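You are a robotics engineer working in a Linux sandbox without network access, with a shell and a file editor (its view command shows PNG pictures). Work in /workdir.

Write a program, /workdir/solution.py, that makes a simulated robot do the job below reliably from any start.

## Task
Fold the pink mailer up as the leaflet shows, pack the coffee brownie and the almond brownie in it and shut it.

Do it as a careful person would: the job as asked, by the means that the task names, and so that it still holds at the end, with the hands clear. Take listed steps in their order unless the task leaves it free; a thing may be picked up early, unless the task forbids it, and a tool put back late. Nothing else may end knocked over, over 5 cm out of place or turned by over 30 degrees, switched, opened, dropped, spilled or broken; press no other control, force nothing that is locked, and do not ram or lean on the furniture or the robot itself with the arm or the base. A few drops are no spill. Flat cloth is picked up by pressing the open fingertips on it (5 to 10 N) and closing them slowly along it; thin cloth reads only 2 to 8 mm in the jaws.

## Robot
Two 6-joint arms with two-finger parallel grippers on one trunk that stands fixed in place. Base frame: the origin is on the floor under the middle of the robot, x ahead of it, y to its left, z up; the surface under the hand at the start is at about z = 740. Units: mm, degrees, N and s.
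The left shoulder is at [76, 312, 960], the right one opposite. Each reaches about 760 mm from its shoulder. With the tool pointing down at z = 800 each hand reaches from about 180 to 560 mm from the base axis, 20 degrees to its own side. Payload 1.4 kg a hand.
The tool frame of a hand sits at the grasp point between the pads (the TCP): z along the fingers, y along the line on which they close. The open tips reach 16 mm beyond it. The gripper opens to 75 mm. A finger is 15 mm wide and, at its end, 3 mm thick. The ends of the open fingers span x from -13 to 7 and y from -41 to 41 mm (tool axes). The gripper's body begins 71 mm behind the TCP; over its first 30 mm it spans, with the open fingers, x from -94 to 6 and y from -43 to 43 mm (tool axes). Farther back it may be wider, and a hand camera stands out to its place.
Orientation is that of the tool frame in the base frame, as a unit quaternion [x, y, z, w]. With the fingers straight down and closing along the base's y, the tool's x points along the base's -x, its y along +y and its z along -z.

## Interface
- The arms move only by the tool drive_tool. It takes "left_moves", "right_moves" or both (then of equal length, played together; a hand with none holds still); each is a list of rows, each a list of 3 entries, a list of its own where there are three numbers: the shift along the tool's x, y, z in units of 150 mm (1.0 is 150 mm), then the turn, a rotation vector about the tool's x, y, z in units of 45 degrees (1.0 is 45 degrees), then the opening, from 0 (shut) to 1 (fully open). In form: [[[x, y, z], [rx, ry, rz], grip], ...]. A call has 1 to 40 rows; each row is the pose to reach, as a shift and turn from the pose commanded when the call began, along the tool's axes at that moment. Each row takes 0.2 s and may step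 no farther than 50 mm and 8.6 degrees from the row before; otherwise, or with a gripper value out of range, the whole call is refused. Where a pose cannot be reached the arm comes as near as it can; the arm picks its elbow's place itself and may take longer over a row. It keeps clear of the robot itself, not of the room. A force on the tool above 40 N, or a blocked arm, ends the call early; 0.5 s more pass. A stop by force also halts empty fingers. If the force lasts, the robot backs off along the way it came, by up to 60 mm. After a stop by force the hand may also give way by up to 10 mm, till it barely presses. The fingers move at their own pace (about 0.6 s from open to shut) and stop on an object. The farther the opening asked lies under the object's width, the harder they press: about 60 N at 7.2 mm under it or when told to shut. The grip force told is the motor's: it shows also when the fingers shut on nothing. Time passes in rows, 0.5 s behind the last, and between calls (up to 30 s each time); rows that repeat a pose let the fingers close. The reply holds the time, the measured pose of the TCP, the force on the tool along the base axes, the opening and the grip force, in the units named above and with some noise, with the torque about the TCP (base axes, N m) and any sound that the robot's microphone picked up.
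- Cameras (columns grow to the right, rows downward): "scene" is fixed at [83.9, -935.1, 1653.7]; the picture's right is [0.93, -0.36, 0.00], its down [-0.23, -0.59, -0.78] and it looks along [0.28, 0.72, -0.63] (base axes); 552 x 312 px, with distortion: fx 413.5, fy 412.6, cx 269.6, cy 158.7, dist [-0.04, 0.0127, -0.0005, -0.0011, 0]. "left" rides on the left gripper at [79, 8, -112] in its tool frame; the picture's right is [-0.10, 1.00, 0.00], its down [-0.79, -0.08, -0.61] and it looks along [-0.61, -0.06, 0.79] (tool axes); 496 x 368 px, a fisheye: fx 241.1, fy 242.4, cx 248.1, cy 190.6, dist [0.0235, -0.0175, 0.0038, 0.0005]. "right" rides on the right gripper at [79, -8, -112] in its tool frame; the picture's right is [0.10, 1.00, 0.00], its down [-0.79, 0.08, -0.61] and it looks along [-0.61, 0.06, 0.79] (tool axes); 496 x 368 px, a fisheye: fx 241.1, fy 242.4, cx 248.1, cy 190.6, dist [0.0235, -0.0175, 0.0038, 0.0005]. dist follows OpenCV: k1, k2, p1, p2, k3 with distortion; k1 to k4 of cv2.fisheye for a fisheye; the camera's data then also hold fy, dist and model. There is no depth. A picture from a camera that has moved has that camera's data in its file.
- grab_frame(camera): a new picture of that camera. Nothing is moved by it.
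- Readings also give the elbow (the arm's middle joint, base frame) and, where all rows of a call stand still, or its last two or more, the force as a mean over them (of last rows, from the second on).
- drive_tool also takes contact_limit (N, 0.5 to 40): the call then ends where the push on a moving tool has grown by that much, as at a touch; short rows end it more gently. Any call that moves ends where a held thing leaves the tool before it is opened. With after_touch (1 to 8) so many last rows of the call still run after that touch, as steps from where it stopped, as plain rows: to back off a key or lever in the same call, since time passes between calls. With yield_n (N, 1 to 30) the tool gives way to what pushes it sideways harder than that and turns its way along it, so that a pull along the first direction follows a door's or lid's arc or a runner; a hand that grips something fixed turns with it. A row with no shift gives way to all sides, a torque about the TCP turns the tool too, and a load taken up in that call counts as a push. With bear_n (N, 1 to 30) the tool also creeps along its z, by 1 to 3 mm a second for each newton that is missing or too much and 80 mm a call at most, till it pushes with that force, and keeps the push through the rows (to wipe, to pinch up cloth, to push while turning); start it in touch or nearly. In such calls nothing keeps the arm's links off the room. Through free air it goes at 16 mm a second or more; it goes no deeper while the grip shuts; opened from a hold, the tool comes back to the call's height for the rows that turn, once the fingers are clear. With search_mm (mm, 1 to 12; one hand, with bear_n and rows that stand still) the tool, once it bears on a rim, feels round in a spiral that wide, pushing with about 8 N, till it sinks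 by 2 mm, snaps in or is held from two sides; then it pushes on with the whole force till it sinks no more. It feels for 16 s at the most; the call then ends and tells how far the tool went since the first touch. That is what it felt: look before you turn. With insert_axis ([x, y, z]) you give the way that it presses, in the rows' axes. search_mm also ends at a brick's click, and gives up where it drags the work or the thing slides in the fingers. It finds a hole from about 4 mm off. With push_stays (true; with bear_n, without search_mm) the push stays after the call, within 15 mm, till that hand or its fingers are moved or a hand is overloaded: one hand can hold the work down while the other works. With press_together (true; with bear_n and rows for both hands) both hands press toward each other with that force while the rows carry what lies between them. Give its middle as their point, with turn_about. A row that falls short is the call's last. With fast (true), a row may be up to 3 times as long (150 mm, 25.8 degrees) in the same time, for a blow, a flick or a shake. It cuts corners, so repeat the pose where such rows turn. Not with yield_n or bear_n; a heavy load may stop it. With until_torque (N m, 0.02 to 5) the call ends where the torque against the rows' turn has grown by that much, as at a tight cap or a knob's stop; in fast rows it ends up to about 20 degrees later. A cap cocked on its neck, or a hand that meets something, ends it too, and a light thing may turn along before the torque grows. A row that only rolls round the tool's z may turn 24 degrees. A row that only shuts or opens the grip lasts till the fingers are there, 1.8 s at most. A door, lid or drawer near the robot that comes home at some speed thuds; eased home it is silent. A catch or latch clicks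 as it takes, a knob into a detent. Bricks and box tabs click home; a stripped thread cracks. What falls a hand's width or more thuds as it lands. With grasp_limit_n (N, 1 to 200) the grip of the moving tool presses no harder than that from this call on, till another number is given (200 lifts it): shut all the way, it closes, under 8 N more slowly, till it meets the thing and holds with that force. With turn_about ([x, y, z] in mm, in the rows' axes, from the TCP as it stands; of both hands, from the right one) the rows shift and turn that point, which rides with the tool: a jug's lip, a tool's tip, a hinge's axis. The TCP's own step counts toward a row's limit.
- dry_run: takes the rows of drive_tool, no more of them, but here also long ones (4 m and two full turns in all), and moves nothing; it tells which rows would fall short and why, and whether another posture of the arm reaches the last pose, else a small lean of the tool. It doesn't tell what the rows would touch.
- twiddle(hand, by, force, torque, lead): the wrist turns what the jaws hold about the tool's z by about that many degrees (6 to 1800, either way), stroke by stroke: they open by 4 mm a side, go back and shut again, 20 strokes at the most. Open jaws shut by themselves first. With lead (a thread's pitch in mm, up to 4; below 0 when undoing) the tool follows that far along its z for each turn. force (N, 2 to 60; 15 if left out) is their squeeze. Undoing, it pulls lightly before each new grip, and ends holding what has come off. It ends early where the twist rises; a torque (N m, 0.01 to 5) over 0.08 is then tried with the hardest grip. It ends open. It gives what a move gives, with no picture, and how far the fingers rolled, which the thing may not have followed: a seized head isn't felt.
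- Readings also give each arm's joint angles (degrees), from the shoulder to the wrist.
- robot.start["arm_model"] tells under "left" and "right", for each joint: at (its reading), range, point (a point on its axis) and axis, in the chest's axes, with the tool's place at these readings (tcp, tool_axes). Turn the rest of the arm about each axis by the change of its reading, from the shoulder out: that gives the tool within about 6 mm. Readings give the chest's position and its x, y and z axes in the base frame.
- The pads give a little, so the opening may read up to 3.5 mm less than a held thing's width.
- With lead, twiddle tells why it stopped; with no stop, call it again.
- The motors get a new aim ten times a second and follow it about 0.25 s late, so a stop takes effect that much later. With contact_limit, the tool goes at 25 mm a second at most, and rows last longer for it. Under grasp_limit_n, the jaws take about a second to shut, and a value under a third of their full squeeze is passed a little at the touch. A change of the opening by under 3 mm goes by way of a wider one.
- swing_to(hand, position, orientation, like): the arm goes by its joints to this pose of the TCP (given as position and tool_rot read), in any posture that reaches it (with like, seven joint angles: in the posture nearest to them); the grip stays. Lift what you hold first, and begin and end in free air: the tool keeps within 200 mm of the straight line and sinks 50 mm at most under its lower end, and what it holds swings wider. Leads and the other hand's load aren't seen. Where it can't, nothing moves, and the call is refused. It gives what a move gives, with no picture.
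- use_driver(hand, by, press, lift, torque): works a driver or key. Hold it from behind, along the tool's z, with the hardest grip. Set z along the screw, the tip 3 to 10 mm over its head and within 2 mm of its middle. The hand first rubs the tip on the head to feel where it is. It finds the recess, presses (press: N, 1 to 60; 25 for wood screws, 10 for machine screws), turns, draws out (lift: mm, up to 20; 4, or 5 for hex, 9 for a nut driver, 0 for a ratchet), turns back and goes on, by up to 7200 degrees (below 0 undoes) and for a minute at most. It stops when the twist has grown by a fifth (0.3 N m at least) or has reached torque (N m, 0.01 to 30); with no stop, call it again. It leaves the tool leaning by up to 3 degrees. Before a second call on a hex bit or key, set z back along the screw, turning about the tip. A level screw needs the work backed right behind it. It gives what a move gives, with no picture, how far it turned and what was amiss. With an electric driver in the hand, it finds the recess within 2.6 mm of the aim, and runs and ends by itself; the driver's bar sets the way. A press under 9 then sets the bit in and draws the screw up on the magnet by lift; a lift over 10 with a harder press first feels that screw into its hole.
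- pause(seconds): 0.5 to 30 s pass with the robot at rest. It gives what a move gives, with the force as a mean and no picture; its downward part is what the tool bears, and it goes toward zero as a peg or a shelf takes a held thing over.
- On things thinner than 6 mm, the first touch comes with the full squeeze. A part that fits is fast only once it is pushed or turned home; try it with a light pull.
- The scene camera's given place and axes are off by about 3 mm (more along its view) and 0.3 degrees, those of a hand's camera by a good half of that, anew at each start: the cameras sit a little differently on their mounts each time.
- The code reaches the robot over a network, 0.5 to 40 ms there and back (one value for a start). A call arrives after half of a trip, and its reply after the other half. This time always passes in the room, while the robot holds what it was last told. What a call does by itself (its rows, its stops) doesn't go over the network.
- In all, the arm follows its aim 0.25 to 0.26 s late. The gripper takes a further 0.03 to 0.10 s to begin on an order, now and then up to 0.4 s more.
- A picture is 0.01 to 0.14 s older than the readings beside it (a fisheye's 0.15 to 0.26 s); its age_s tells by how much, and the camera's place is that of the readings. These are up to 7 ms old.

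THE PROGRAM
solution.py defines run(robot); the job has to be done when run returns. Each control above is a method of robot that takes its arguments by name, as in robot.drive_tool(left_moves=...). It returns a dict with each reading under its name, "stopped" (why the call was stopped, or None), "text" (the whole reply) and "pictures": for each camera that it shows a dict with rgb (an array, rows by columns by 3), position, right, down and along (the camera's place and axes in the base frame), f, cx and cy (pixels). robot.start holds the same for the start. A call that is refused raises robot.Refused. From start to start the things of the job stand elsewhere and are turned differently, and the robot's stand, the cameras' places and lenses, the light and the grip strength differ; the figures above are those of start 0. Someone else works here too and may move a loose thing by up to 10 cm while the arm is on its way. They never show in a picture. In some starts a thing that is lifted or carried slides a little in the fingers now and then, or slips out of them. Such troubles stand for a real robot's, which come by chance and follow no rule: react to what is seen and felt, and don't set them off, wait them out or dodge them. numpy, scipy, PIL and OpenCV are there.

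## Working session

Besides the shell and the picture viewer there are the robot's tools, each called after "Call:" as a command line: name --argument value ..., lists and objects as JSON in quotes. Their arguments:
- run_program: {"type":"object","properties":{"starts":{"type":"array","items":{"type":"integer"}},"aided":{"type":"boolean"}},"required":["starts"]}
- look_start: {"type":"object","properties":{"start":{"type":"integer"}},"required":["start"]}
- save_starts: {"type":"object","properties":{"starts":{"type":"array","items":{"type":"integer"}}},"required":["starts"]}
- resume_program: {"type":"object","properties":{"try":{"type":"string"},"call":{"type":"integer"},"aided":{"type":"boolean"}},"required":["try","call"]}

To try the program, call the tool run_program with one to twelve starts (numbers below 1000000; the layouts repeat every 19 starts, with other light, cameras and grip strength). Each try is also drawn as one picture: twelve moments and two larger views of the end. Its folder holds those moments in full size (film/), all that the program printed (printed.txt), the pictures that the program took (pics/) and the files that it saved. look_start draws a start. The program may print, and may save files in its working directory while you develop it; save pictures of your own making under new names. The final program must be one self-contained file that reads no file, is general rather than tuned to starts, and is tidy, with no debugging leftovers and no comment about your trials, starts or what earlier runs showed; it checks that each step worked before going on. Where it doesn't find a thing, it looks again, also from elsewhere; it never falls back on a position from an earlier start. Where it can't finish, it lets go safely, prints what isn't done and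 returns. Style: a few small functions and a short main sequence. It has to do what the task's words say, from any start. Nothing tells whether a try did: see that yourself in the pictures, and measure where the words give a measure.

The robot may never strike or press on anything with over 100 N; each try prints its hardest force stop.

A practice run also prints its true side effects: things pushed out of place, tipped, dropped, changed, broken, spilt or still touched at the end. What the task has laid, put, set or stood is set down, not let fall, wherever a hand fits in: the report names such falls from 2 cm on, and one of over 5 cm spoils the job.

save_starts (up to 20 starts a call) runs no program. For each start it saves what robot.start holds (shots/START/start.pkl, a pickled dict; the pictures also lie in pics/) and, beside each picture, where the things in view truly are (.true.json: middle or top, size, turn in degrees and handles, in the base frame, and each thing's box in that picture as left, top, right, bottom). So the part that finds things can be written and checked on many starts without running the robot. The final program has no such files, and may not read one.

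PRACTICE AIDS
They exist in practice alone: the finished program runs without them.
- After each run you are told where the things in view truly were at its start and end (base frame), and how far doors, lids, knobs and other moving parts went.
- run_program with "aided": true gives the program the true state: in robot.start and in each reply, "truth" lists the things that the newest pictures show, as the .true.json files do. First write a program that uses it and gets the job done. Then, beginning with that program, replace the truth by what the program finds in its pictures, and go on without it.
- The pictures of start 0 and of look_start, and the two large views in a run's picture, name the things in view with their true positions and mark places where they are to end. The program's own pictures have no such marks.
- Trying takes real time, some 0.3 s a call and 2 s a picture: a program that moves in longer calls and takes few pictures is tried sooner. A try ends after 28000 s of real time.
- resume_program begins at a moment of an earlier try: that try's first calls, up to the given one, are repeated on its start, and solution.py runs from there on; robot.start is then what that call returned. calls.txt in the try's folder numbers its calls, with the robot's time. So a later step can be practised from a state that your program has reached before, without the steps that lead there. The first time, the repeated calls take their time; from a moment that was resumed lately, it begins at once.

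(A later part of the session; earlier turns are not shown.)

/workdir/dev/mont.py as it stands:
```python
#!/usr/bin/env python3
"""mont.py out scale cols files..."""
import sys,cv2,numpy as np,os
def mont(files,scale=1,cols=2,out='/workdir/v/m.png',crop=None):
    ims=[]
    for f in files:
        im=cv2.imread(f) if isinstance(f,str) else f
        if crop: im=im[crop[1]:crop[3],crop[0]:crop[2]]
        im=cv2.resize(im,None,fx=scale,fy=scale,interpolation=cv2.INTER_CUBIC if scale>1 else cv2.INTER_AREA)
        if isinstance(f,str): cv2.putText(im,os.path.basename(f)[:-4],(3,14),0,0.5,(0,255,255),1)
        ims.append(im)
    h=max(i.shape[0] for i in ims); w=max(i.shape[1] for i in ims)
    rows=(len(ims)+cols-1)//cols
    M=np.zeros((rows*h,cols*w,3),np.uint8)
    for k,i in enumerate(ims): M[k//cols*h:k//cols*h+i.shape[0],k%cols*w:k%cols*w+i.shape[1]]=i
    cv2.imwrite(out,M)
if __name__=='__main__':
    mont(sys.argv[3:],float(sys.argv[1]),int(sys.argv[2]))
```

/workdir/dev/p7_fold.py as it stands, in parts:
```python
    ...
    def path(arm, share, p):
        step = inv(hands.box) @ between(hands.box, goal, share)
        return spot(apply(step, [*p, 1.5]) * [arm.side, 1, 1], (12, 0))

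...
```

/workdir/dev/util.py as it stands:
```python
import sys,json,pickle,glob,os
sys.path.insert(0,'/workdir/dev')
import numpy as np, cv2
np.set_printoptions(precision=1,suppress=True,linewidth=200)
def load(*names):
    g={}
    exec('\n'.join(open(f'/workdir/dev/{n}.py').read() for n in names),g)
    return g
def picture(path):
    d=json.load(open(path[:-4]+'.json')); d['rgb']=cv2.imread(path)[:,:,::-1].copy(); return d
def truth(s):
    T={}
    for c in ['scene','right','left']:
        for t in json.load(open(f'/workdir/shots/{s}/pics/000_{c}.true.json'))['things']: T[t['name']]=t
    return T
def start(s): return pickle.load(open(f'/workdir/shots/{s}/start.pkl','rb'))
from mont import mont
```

View /workdir/start0/pics/000_scene.png

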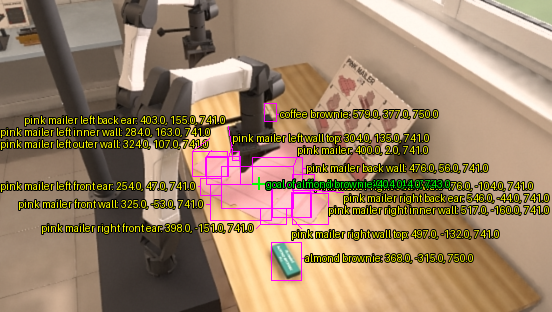

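```bash
cd /workdir; python3 -c "
import mujoco; print(mujoco.__version__)
import os
try:
    m=mujoco.MjModel.from_xml_string('<mujoco><worldbody><geom size=\"1\"/></worldbody></mujoco>'); r=mujoco.Renderer(m,100,100); print('render ok')
except Exception as e: print('no render',repr(e)[:200])
"; nproc; free -g | head -2; python3 - <<'E'
import sys; sys.path.insert(0,'/workdir/dev')
from util import *
T=truth(17)
for n,t in T.items(): print(n,{k:v for k,v in t.items() if k not in('name','box','box_px')})
E
cat runs/020_start17/log.txt | cut -c1-230 | head -60
```

```text
3.10.0
no render FatalError('an OpenGL platform library has not been loaded into this process, this most likely means that a valid OpenGL context has not been created before mjr_makeContext was called')
2
               total        used        free      shared  buff/cache   available
Mem:               3           0           3           0           0           3
pink mailer {'centre': [384.0, -31.0, 741.0], 'size': [196.0, 123.0, 3.0], 'yaw': -90.0, 'tilt': 0, 'foot_top_z': [740.0, 743.0]}
coffee brownie {'centre': [540.0, 257.0, 750.0], 'size': [105.0, 40.0, 20.0], 'yaw': 69.0, 'tilt': 0, 'foot_top_z': [740.0, 760.0]}
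pink mailer inside {'top': [388.0, -31.0, 743.0], 'size': [152.0, 96.0], 'yaw': -90.0}
almond brownie {'centre': [364.0, -406.0, 750.0], 'size': [105.0, 40.0, 20.0], 'yaw': -140.0, 'tilt': 0, 'foot_top_z': [740.0, 760.0]}
pink mailer right front ear {'centre': [293.0, -154.0, 741.0], 'handles': [[297.0, -176.0, 741.0]], 'moves': 'turns', 'axis': [-1.0, -0.01, 0.0], 'pivot': [291.0, -127.0, 741.0], 'now': -0.0, 'shut_open': [90.0, 0.0]}
pink mailer right outer wall {'centre': [385.0, -161.0, 741.0], 'moves': 'turns', 'axis': [-1.0, -0.01, 0.0], 'pivot': [384.0, -130.0, 741.0], 'now': 0.0, 'shut_open': [90.0, 0.0]}
pink mailer right wall top {'centre': [385.0, -196.0, 741.0], 'moves': 'turns', 'axis': [-1.0, -0.01, 0.0], 'pivot': [385.0, -193.0, 741.0], 'now': 0.0, 'shut_open': [90.0, 0.0]}
pink mailer right inner wall {'centre': [385.0, -231.0, 741.0], 'handles': [[385.0, -254.0, 741.0]], 'moves': 'turns', 'axis': [-1.0, -0.01, 0.0], 'pivot': [385.0, -200.0, 741.0], 'now': 0.0, 'shut_open': [90.0, 0.0]}
pink mailer front wall {'centre': [291.0, -32.0, 741.0], 'moves': 'turns', 'axis': [-0.01, 1.0, 0.0], 'pivot': [322.0, -32.0, 741.0], 'now': 0.0, 'shut_open': [90.0, 0.0]}
pink mailer right back ear {'centre': [476.0, -153.0, 741.0], 'handles': [[472.0, -175.0, 741.0]], 'moves': 'turns', 'axis': [-1.0, -0.01, 0.0], 'pivot': [478.0, -126.0, 741.0], 'now': 0.0, 'shut_open': [90.0, 0.0]}
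pink mailer back wall {'centre': [477.0, -31.0, 741.0], 'moves': 'turns', 'axis': [0.01, -1.0, 0.0], 'pivot': [445.0, -31.0, 741.0], 'now': -0.0, 'shut_open': [90.0, 0.0]}
pink mailer left front ear {'centre': [291.0, 90.0, 741.0], 'handles': [[295.0, 112.0, 741.0]], 'moves': 'turns', 'axis': [1.0, 0.01, 0.0], 'pivot': [289.0, 63.0, 741.0], 'now': -0.0, 'shut_open': [90.0, 0.0]}
pink mailer left outer wall {'centre': [383.0, 99.0, 741.0], 'moves': 'turns', 'axis': [1.0, 0.01, 0.0], 'pivot': [383.0, 67.0, 741.0], 'now': 0.0, 'shut_open': [90.0, 0.0]}
pink mailer right lid wing {'centre': [570.0, -141.0, 741.0], 'handles': [[583.0, -163.0, 741.0]], 'moves': 'turns', 'axis': [-1.0, -0.01, 0.0], 'pivot': [567.0, -117.0, 741.0], 'now': 0.0, 'shut_open': [90.0, 0.0]}
pink mailer left inner wall {'centre': [382.0, 168.0, 741.0], 'handles': [[382.0, 191.0, 741.0]], 'moves': 'turns', 'axis': [1.0, 0.01, 0.0], 'pivot': [383.0, 137.0, 741.0], 'now': 0.0, 'shut_open': [90.0, 0.0]}
pink mailer lid {'centre': [568.0, -30.0, 741.0], 'moves': 'turns', 'axis': [0.01, -1.0, 0.0], 'pivot': [508.0, -31.0, 741.0], 'now': -0.0, 'shut_open': [90.0, 0.0]}
#51 squeezed:  | l tip[-167.2   -4.5    0.4] off[-2.6  0.3 -0.6] F[  0.5  -0.1 -17.9] g58.8/19N
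#53 roll 45: Liw=46 box[383.0, -29.0, 742.0] -90.0 tilt 0 | l tip[-168.2   -4.5    0.5] off[ 3.  -0.7 -0.4] F[ -0.7   0.3 -18.2] g56.8/6N
#57 opened: Liw=14 Lwt=-1 box[383.0, -30.0, 742.0] -90.0 tilt 0 | l tip[-150.5  -13.    38.3] off[-1.4  3.1 -1.2] F[ 0.4 -0.6  0.9] g71.7/0N
  located 383.4 -30.2 -89.5 Liw=14 Lwt=-1 box[383.0, -30.0, 742.0] -90.0 tilt 0
#65 squeezed:  | l tip[-259.1  -20.6  139.5] off[-0.9 -0.3 -0.4] F[0.2 0.  0.2] g71.7/0N | r tip[167.   -4.4   0.5] off[ 2.5  0.2 -0.8] F[ -0.5  -0.1 -17.8] g61.5/16N
#67 roll 45: Liw=15 Lwt=-1 Riw=46 Rwt=1 box[383.0, -33.0, 742.0] -89.0 tilt 0 | l tip[-259.2  -20.8  139.6] off[-1.  -0.5 -0.3] F[0.2 0.1 0.2] g71.7/0N | r tip[167.8  -4.9   0. ] off[-1.7 -0.1 -1. ] F[  0.3   0.1 -17.8] g56.6/7N
  #68 STOPPED stopped in row 5 (right hand): the held thing left the tool; the commanded pose is now the measured one
#71 opened: Liw=15 Lwt=-1 Riw=16 box[383.0, -33.0, 742.0] -89.0 tilt 0 | l tip[-259.8  -20.3  139.6] off[-0.1  0.   0. ] F[ 0. -0. -0.] g71.7/0N | r tip[139.7 -12.1  35. ] off[-2.1  3.5 -1.6] F[ 0.  -0.5  0.7] g72.4/0N
  located 383.2 -33.2 -89.3 Liw=15 Lwt=-1 Riw=16 box[383.0, -33.0, 742.0] -89.0 tilt 0
#78 squeezed:  | l tip[-262.8  -19.4  139.5] off[ 0.  -0.2 -0.1] F[-0.   0.   0.1] g71.7/0N | r tip[117.6  55.8   0.2] off[-0.3 -2.  -1.1] F[  0.1   0.3 -17.6] g59.5/16N
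#80 roll 58: B=58 Liw=15 Lwt=-1 Rbe=4 Riw=16 box[384.0, -33.0, 742.0] -89.0 tilt 0 | l tip[-262.8  -19.4  139.5] off[ 0.  -0.2 -0.1] F[-0.   0.   0.1] g71.7/0N | r tip[122.1  59.3  -3.5] off[ 1.7 -6.2 -4.3] F[  0.2   2.7 -19.2] g5
#84 opened: B=21 Liw=15 Lwt=-1 Riw=16 box[384.0, -33.0, 742.0] -89.0 tilt 0 | l tip[-262.8  -19.4  139.5] off[ 0.  -0.2 -0.1] F[-0.   0.   0.1] g71.7/0N | r tip[116.1  49.   41.9] off[-1.9  4.2  0.5] F[ 0.1 -0.7  0.5] g64.1/0N
  located 384.4 -33.4 -89.3 B=21 Liw=15 Lwt=-1 Riw=16 box[384.0, -33.0, 742.0] -89.0 tilt 0
#96 back top: B=86 Lwt=-1 Rbe=6 Riw=16 RLw=1 box[384.0, -33.0, 742.0] -89.0 tilt 0 | l tip[-18.6 -27.9   1.8] off[-3.5 -0.1  0.3] F[  0.7   0.1 -18.8] g51.9/0N | r tip[82.7 70.2 53.5] off[8.7 7.4 3.5] F[-4.2 -4.4 -0.9] g0.0/31N
#99 back free: B=35 Lwt=-1 Rbe=1 Riw=16 RLw=1 box[384.0, -34.0, 741.0] -89.0 tilt 0 | l tip[ -5.7 -21.7  67.8] off[8.6 6.4 6.1] F[-0.8 -0.4 -1.1] g52.0/0N | r tip[174.1 111.2 107.6] off[ 5.2 -0.6  5.8] F[-2.6  1.4 -1.6] g0.0/31N
  located 384.4 -33.6 -89.3 B=35 Lwt=-1 Rbe=1 Riw=16 RLw=1 box[384.0, -34.0, 741.0] -89.0 tilt 0
== checkpoint start call 100 t=193.0
#105 dragged: B=33 Liw=15 Rbe=1 Riw=16 Rwt=1 box[401.0, -14.0, 741.0] -90.0 tilt 0 | l tip[-158.    18.3    0.8] off[ 6.2  0.  -0.4] F[-3.1  1.5 -6.2] g0.0/25N | r tip[111.8   5.4   1.2] off[ 13.1 -10.3  -0.4] F[-4.4  2.3 -8.4] g0
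  located 401.4 -12.9 -90.4 B=33 Liw=15 Rbe=1 Riw=16 RLw=1 Rwt=1 box[401.0, -13.0, 742.0] -90.0 tilt 0
== checkpoint drag call 107 t=205.8
#118 back top: B=110 Lid=1 Rbe=6 Riw=16 RLw=1 Rwt=1 box[402.0, -13.0, 742.0] -90.0 tilt 0 | l tip[ -0.7 -50.8  -0.2] off[-5.6 -0.7 -1.7] F[  0.7  -0.1 -17.9] g0.0/24N | r tip[56.2 51.5 26.2] off[11.4 33.8 -5.9] F[-2.  -8.1 -2.4] g
#121 back free: B=54 Rbe=8 Riw=16 RLw=1 Rwt=1 box[400.0, -14.0, 741.0] -91.0 tilt 0 | l tip[ 12.6 -43.5  69.9] off[6.9 6.8 8.1] F[-0.4 -0.4 -1.5] g0.0/24N | r tip[169.4  84.2 106.3] off[ 4.3 -1.4 -6.9] F[-1.6  0.8  0.8] g0.0/32N
  located 400.2 -14.0 -91.1 B=54 Rbe=8 Riw=16 RLw=1 Rwt=1 box[400.0, -14.0, 741.0] -91.0 tilt 0
== checkpoint back call 122 t=238.7
#130 squeezed:  | l tip[-200.   -20.4  135.2] off[-0.4 -0.5 -4.7] F[0.  0.2 2.3] g0.0/24N | r tip[ 68.8 -62.1  -4.2] off[ 9.  -5.3 -5.5] F[ -0.7  -0.3 -16.1] g61.0/16N
#132 roll 41: B=51 F=43 Liw=15 Rbe=8 Riw=16 Rwt=1 box[403.0, -12.0, 741.0] -92.0 tilt 0 | l tip[-199.8  -20.1  135.7] off[-0.3 -0.1 -4.2] F[0.  0.1 2. ] g0.0/25N | r tip[ 63.9 -60.    1.3] off[5.9 4.5 0.2] F[ -1.4  -1.2 -18.8] g58
#136 opened: B=51 F=15 Liw=15 Rbe=8 Riw=16 Rwt=1 box[403.0, -12.0, 741.0] -91.0 tilt 0 | l tip[-199.7  -19.8  136.5] off[-0.2  0.2 -3.4] F[0.  0.1 1.6] g0.0/24N | r tip[ 75.6 -38.6  33. ] off[-0.9  3.3 -4.2] F[ 0.4 -0.3  2.1] g71.
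  located 403.4 -11.8 -91.1 B=51 F=15 Liw=15 Rbe=8 Riw=16 Rwt=1 box[403.0, -12.0, 741.0] -91.0 tilt 0
== checkpoint front0 call 137 t=272.5
  #138 STOPPED stopped in row 11 (right hand): the force on the tool passed its limit at 40 N (the readings are from after th
  #138 t=275.5 ["right hand out of reach, approached as far as the arm can: row 10 (row 10: the arm would meet the robot's body; short by 16.0 mm and 0.0 degrees)"]
#145 front (4, 57, 22): B=51 F=15 Liw=15 Rbe=8 box[404.0, -13.0, 741.0] -91.0 tilt 0 | l tip[-45.5  15.9   1.2] off[-3.5 -1.9 -0.2] F[  0.8   0.4 -18.8] g29.9/0N | r tip[  82.4 -146.7    7.1] off[ 18.5 -28.2   3.2] F[ -3.4  17.7 -
#147 front (16, 51, 24): B=51 F=15 Liw=15 Rbe=8 box[404.0, -13.0, 741.0] -91.0 tilt 0 | l tip[-45.5  16.    1.3] off[-3.5 -1.9 -0.1] F[  0.8   0.4 -18.9] g29.9/0N | r tip[  79.6 -145.6   10.1] off[ 16.5 -34.3  -3.8] F[ -2.5  18.  
#149 front (30, 48, 26): B=51 F=15 Liw=15 Rwt=1 box[404.0, -13.0, 741.0] -91.0 tilt 0 | l tip[-45.6  15.7   1.4] off[-3.5 -2.2  0. ] F[  0.9   0.4 -19. ] g29.9/0N | r tip[ 59.7 -94.8  33. ] off[-4.2  8.2  9. ] F[-0.3  1.3 -3.2] g4
#151 front (50, 46, 25): B=51 F=18 Liw=15 Rwt=1 box[404.0, -13.0, 741.0] -91.0 tilt 0 | l tip[-45.5  15.7   1.4] off[-3.4 -2.2  0. ] F[  0.8   0.4 -19. ] g29.9/0N | r tip[ 67.9 -86.1  35. ] off[ 3.5  4.8 -0.4] F[-0.2 -1.5  4.4] g4
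#153 front (70, 46, 18): B=51 F=34 Liw=16 Rwt=1 box[404.0, -13.0, 741.0] -91.0 tilt 0 | l tip[-45.5  15.8   1.4] off[-3.4 -2.1  0. ] F[  0.8   0.4 -19. ] g29.9/0N | r tip[ 64.6 -74.   41.5] off[ 0.8  3.1 -1.9] F[0.7 0.5 4.9] g40.6
#155 front (90, 46, 8): B=51 F=42 Liw=16 Riw=16 Rwt=1 box[406.0, -14.0, 741.0] -90.0 tilt 0 | l tip[-44.7  17.    1.3] off[-2.6 -0.9 -0.1] F[  0.6   0.2 -18.5] g29.9/0N | r tip[ 66.9 -63.7  40.9] off[ 3.  -2.4 -5.4] F[0.7 2.8 3.6]
#157 front (115, 48, 5): B=50 F=38 Liw=16 Low=1 box[412.0, -15.0, 741.0] -87.0 tilt 0 | l tip[-43.7  19.3   1.6] off[-1.6  1.4  0.2] F[  0.4  -0.2 -18.2] g29.8/0N | r tip[ 72.5 -56.8  32.1] off[  8.5 -15.7 -11.4] F[0.1 4.9 1.1] g4
#159 front (144, 50, 5): B=50 F=21 Liw=16 Low=1 box[416.0, -15.0, 741.0] -85.0 tilt 0 | l tip[-44.   21.5   1.2] off[-1.9  3.6 -0.2] F[  0.3  -0.5 -17.7] g29.8/0N | r tip[ 76.2 -59.   10.2] off[ 12.3 -38.1 -19.2] F[-0.2  6.7 -2.2]
#161 front top: B=50 F=21 Liw=16 Low=1 box[417.0, -15.0, 741.0] -85.0 tilt 0 | l tip[-44.   21.5   1.2] off[-1.9  3.6 -0.2] F[  0.3  -0.5 -17.7] g29.8/0N | r tip[ 76.2 -58.8  10.3] off[ 12.3 -37.9 -19.2] F[-0.2  6.7 -2.2] g41.0/4N
#164 front free: B=50 F=19 Liw=16 Rbe=8 box[416.0, -16.0, 741.0] -85.0 tilt 0 | l tip[-34.6  23.1  88. ] off[6.6 5.3 6.4] F[-0.6 -0.2 -1.2] g29.9/0N | r tip[ 63.9 -81.6 124.2] off[-1.2  2.6  1.2] F[ 0.2 -0.6  0.3] g40.5/0N
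  located 416.2 -15.6 -84.9 B=50 F=19 Liw=16 Rbe=8 box[416.0, -16.0, 741.0] -85.0 tilt 0
== checkpoint front call 165 t=306.3
#174 ear 0: B=50 F=19 Liw=16 Lwt=1 Rbe=13 Riw=16 RLw=1 box[416.0, -15.0, 742.0] -85.0 tilt 0 | l tip[-138.1  -11.6    0.9] off[ 1.4  1.  -0.6] F[ -0.2  -0.1 -17.5] g55.1/0N | r tip[144.9  73.3  15. ] off[ 7.3  3.5 -1.5] F[-1.7 -0.
#176 ear 40: F=19 Liw=16 Lwt=1 Rbe=34 Riw=16 RLw=1 box[416.0, -15.0, 742.0] -85.0 tilt 0 | l tip[-138.1  -11.6    0.9] off[ 1.4  0.9 -0.6] F[ -0.2  -0.1 -17.5] g55.1/0N | r tip[140.4  35.6  21.2] off[ 4.1 -5.7 -2.1] F[-1.9  0.6 -0
#178 ear 80: B=51 Liw=16 Lwt=1 Rbe=12 Riw=16 RLw=1 box[416.0, -15.0, 742.0] -85.0 tilt 0 | l tip[-138.   -11.6    0.9] off[ 1.5  1.  -0.6] F[ -0.3  -0.1 -17.5] g55.1/0N | r tip[100.5  16.3  30.4] off[-7.3 -6.   2.8] F[ 0.   0.7 -0
#180 ear 120: B=51 Liw=16 Lwt=1 Rbe=12 Riw=16 RLw=1 box[416.0, -15.0, 742.0] -85.0 tilt 0 | l tip[-138.   -11.6    0.9] off[ 1.5  1.  -0.6] F[ -0.3  -0.1 -17.5] g55.1/0N | r tip[67.1 25.3 35.1] off[-9.1  0.9  8. ] F[-0.3  1.4 -1.6
#182 ear 160: B=51 F=19 Liw=16 Lwt=1 Rbe=12 RLw=1 box[416.0, -15.0, 742.0] -85.0 tilt 0 | l tip[-138.   -11.6    0.9] off[ 1.5  1.  -0.6] F[ -0.3  -0.1 -17.5] g55.1/0N | r tip[49.2 55.1 34.7] off[-3.9  9.1 12. ] F[-1.4  3.  -3.2] 
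#184 back ear top: B=51 F=19 Liw=16 Lwt=1 Rbe=12 RLw=1 box[416.0, -15.0, 742.0] -85.0 tilt 0 | l tip[-138.   -11.6    0.9] off[ 1.5  1.  -0.6] F[ -0.3  -0.1 -17.5] g55.1/0N | r tip[49.6 56.  35.2] off[-3.6 10.  12.5] F[-1.5  2.8 -
#186 back ear free: B=51 F=19 Liw=16 Lwt=1 Rbe=12 Riw=16 RLw=1 box[416.0, -15.0, 742.0] -85.0 tilt 0 | l tip[-137.9  -11.6    0.9] off[ 1.6  0.9 -0.6] F[ -0.3  -0.1 -17.5] g55.1/0N | r tip[165.5  29.7 110.1] off[6.  1.2 4.7] F[-2.
#191 ear 0: B=51 F=14 Liw=16 Lwt=1 Rbe=12 Rfe=-1 Riw=16 box[416.0, -15.0, 742.0] -85.0 tilt 0 | l tip[-137.9  -11.7    0.9] off[ 1.6  0.8 -0.6] F[ -0.3  -0.1 -17.5] g55.1/0N | r tip[139.6 -70.2  16.7] off[0.4 0.6 0.3] F[-0.3  0.1 
#193 ear 40: B=51 F=14 Liw=16 Lwt=1 Rbe=12 Rfe=-1 Riw=16 box[416.0, -15.0, 742.0] -85.0 tilt 0 | l tip[-137.9  -11.7    0.9] off[ 1.6  0.8 -0.6] F[ -0.3  -0.1 -17.5] g55.1/0N | r tip[132.4 -36.6  27.6] off[-3.   3.1  4.4] F[ 0.1  
#195 ear 80: B=51 F=14 Liw=16 Lwt=1 Rbe=12 Rfe=-1 Riw=16 box[416.0, -15.0, 742.0] -85.0 tilt 0 | l tip[-137.9  -11.7    0.9] off[ 1.6  0.8 -0.6] F[ -0.3  -0.1 -17.5] g55.1/0N | r tip[102.8 -22.5  31.1] off[-4.9 -0.3  3.5] F[-0.   
#197 ear 120: B=51 F=14 Liw=16 Lwt=1 Rbe=12 Rfe=-1 Riw=16 box[416.0, -15.0, 742.0] -85.0 tilt 0 | l tip[-137.9  -11.7    0.9] off[ 1.6  0.8 -0.6] F[ -0.3  -0.1 -17.5] g55.1/0N | r tip[ 70.5 -29.3  31.5] off[-5.4 -4.9  4.4] F[-0.5 
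#199 ear 160: B=51 F=14 Liw=16 Lwt=1 Rbe=12 Rfe=-1 Riw=16 box[416.0, -15.0, 742.0] -85.0 tilt 0 | l tip[-137.8  -11.7    0.9] off[ 1.7  0.8 -0.6] F[ -0.3  -0.1 -17.5] g55.1/0N | r tip[ 50.6 -60.3  22.3] off[ -2.7 -14.6   0.3] F[-0
#201 front ear top: B=51 F=14 Liw=16 Lwt=1 Rbe=12 Rfe=-1 Riw=16 box[416.0, -15.0, 742.0] -85.0 tilt 0 | l tip[-137.8  -11.7    0.9] off[ 1.7  0.8 -0.6] F[ -0.3  -0.1 -17.5] g55.1/0N | r tip[ 50.5 -59.8  22.3] off[ -2.8 -14.2   0.4
#203 front ear free: B=51 F=14 Liw=16 Lwt=1 Rbe=12 Rfe=-1 Riw=16 box[416.0, -15.0, 742.0] -85.0 tilt 0 | l tip[-137.8  -11.7    0.9] off[ 1.7  0.8 -0.6] F[ -0.3  -0.1 -17.5] g55.1/0N | r tip[160.  -23.3 109.3] off[0.1 6.3 3.5] F[-
  located 416.3 -15.0 -84.9 Liw=16 Lwt=1 Rbe=12 Rfe=-1 Riw=16 RLw=1 box[416.0, -15.0, 742.0] -85.0 tilt 0
== checkpoint earsR call 205 t=354.1
  warnings.warn(message, GLFWError)
  warnings.warn(message, GLFWError)
```

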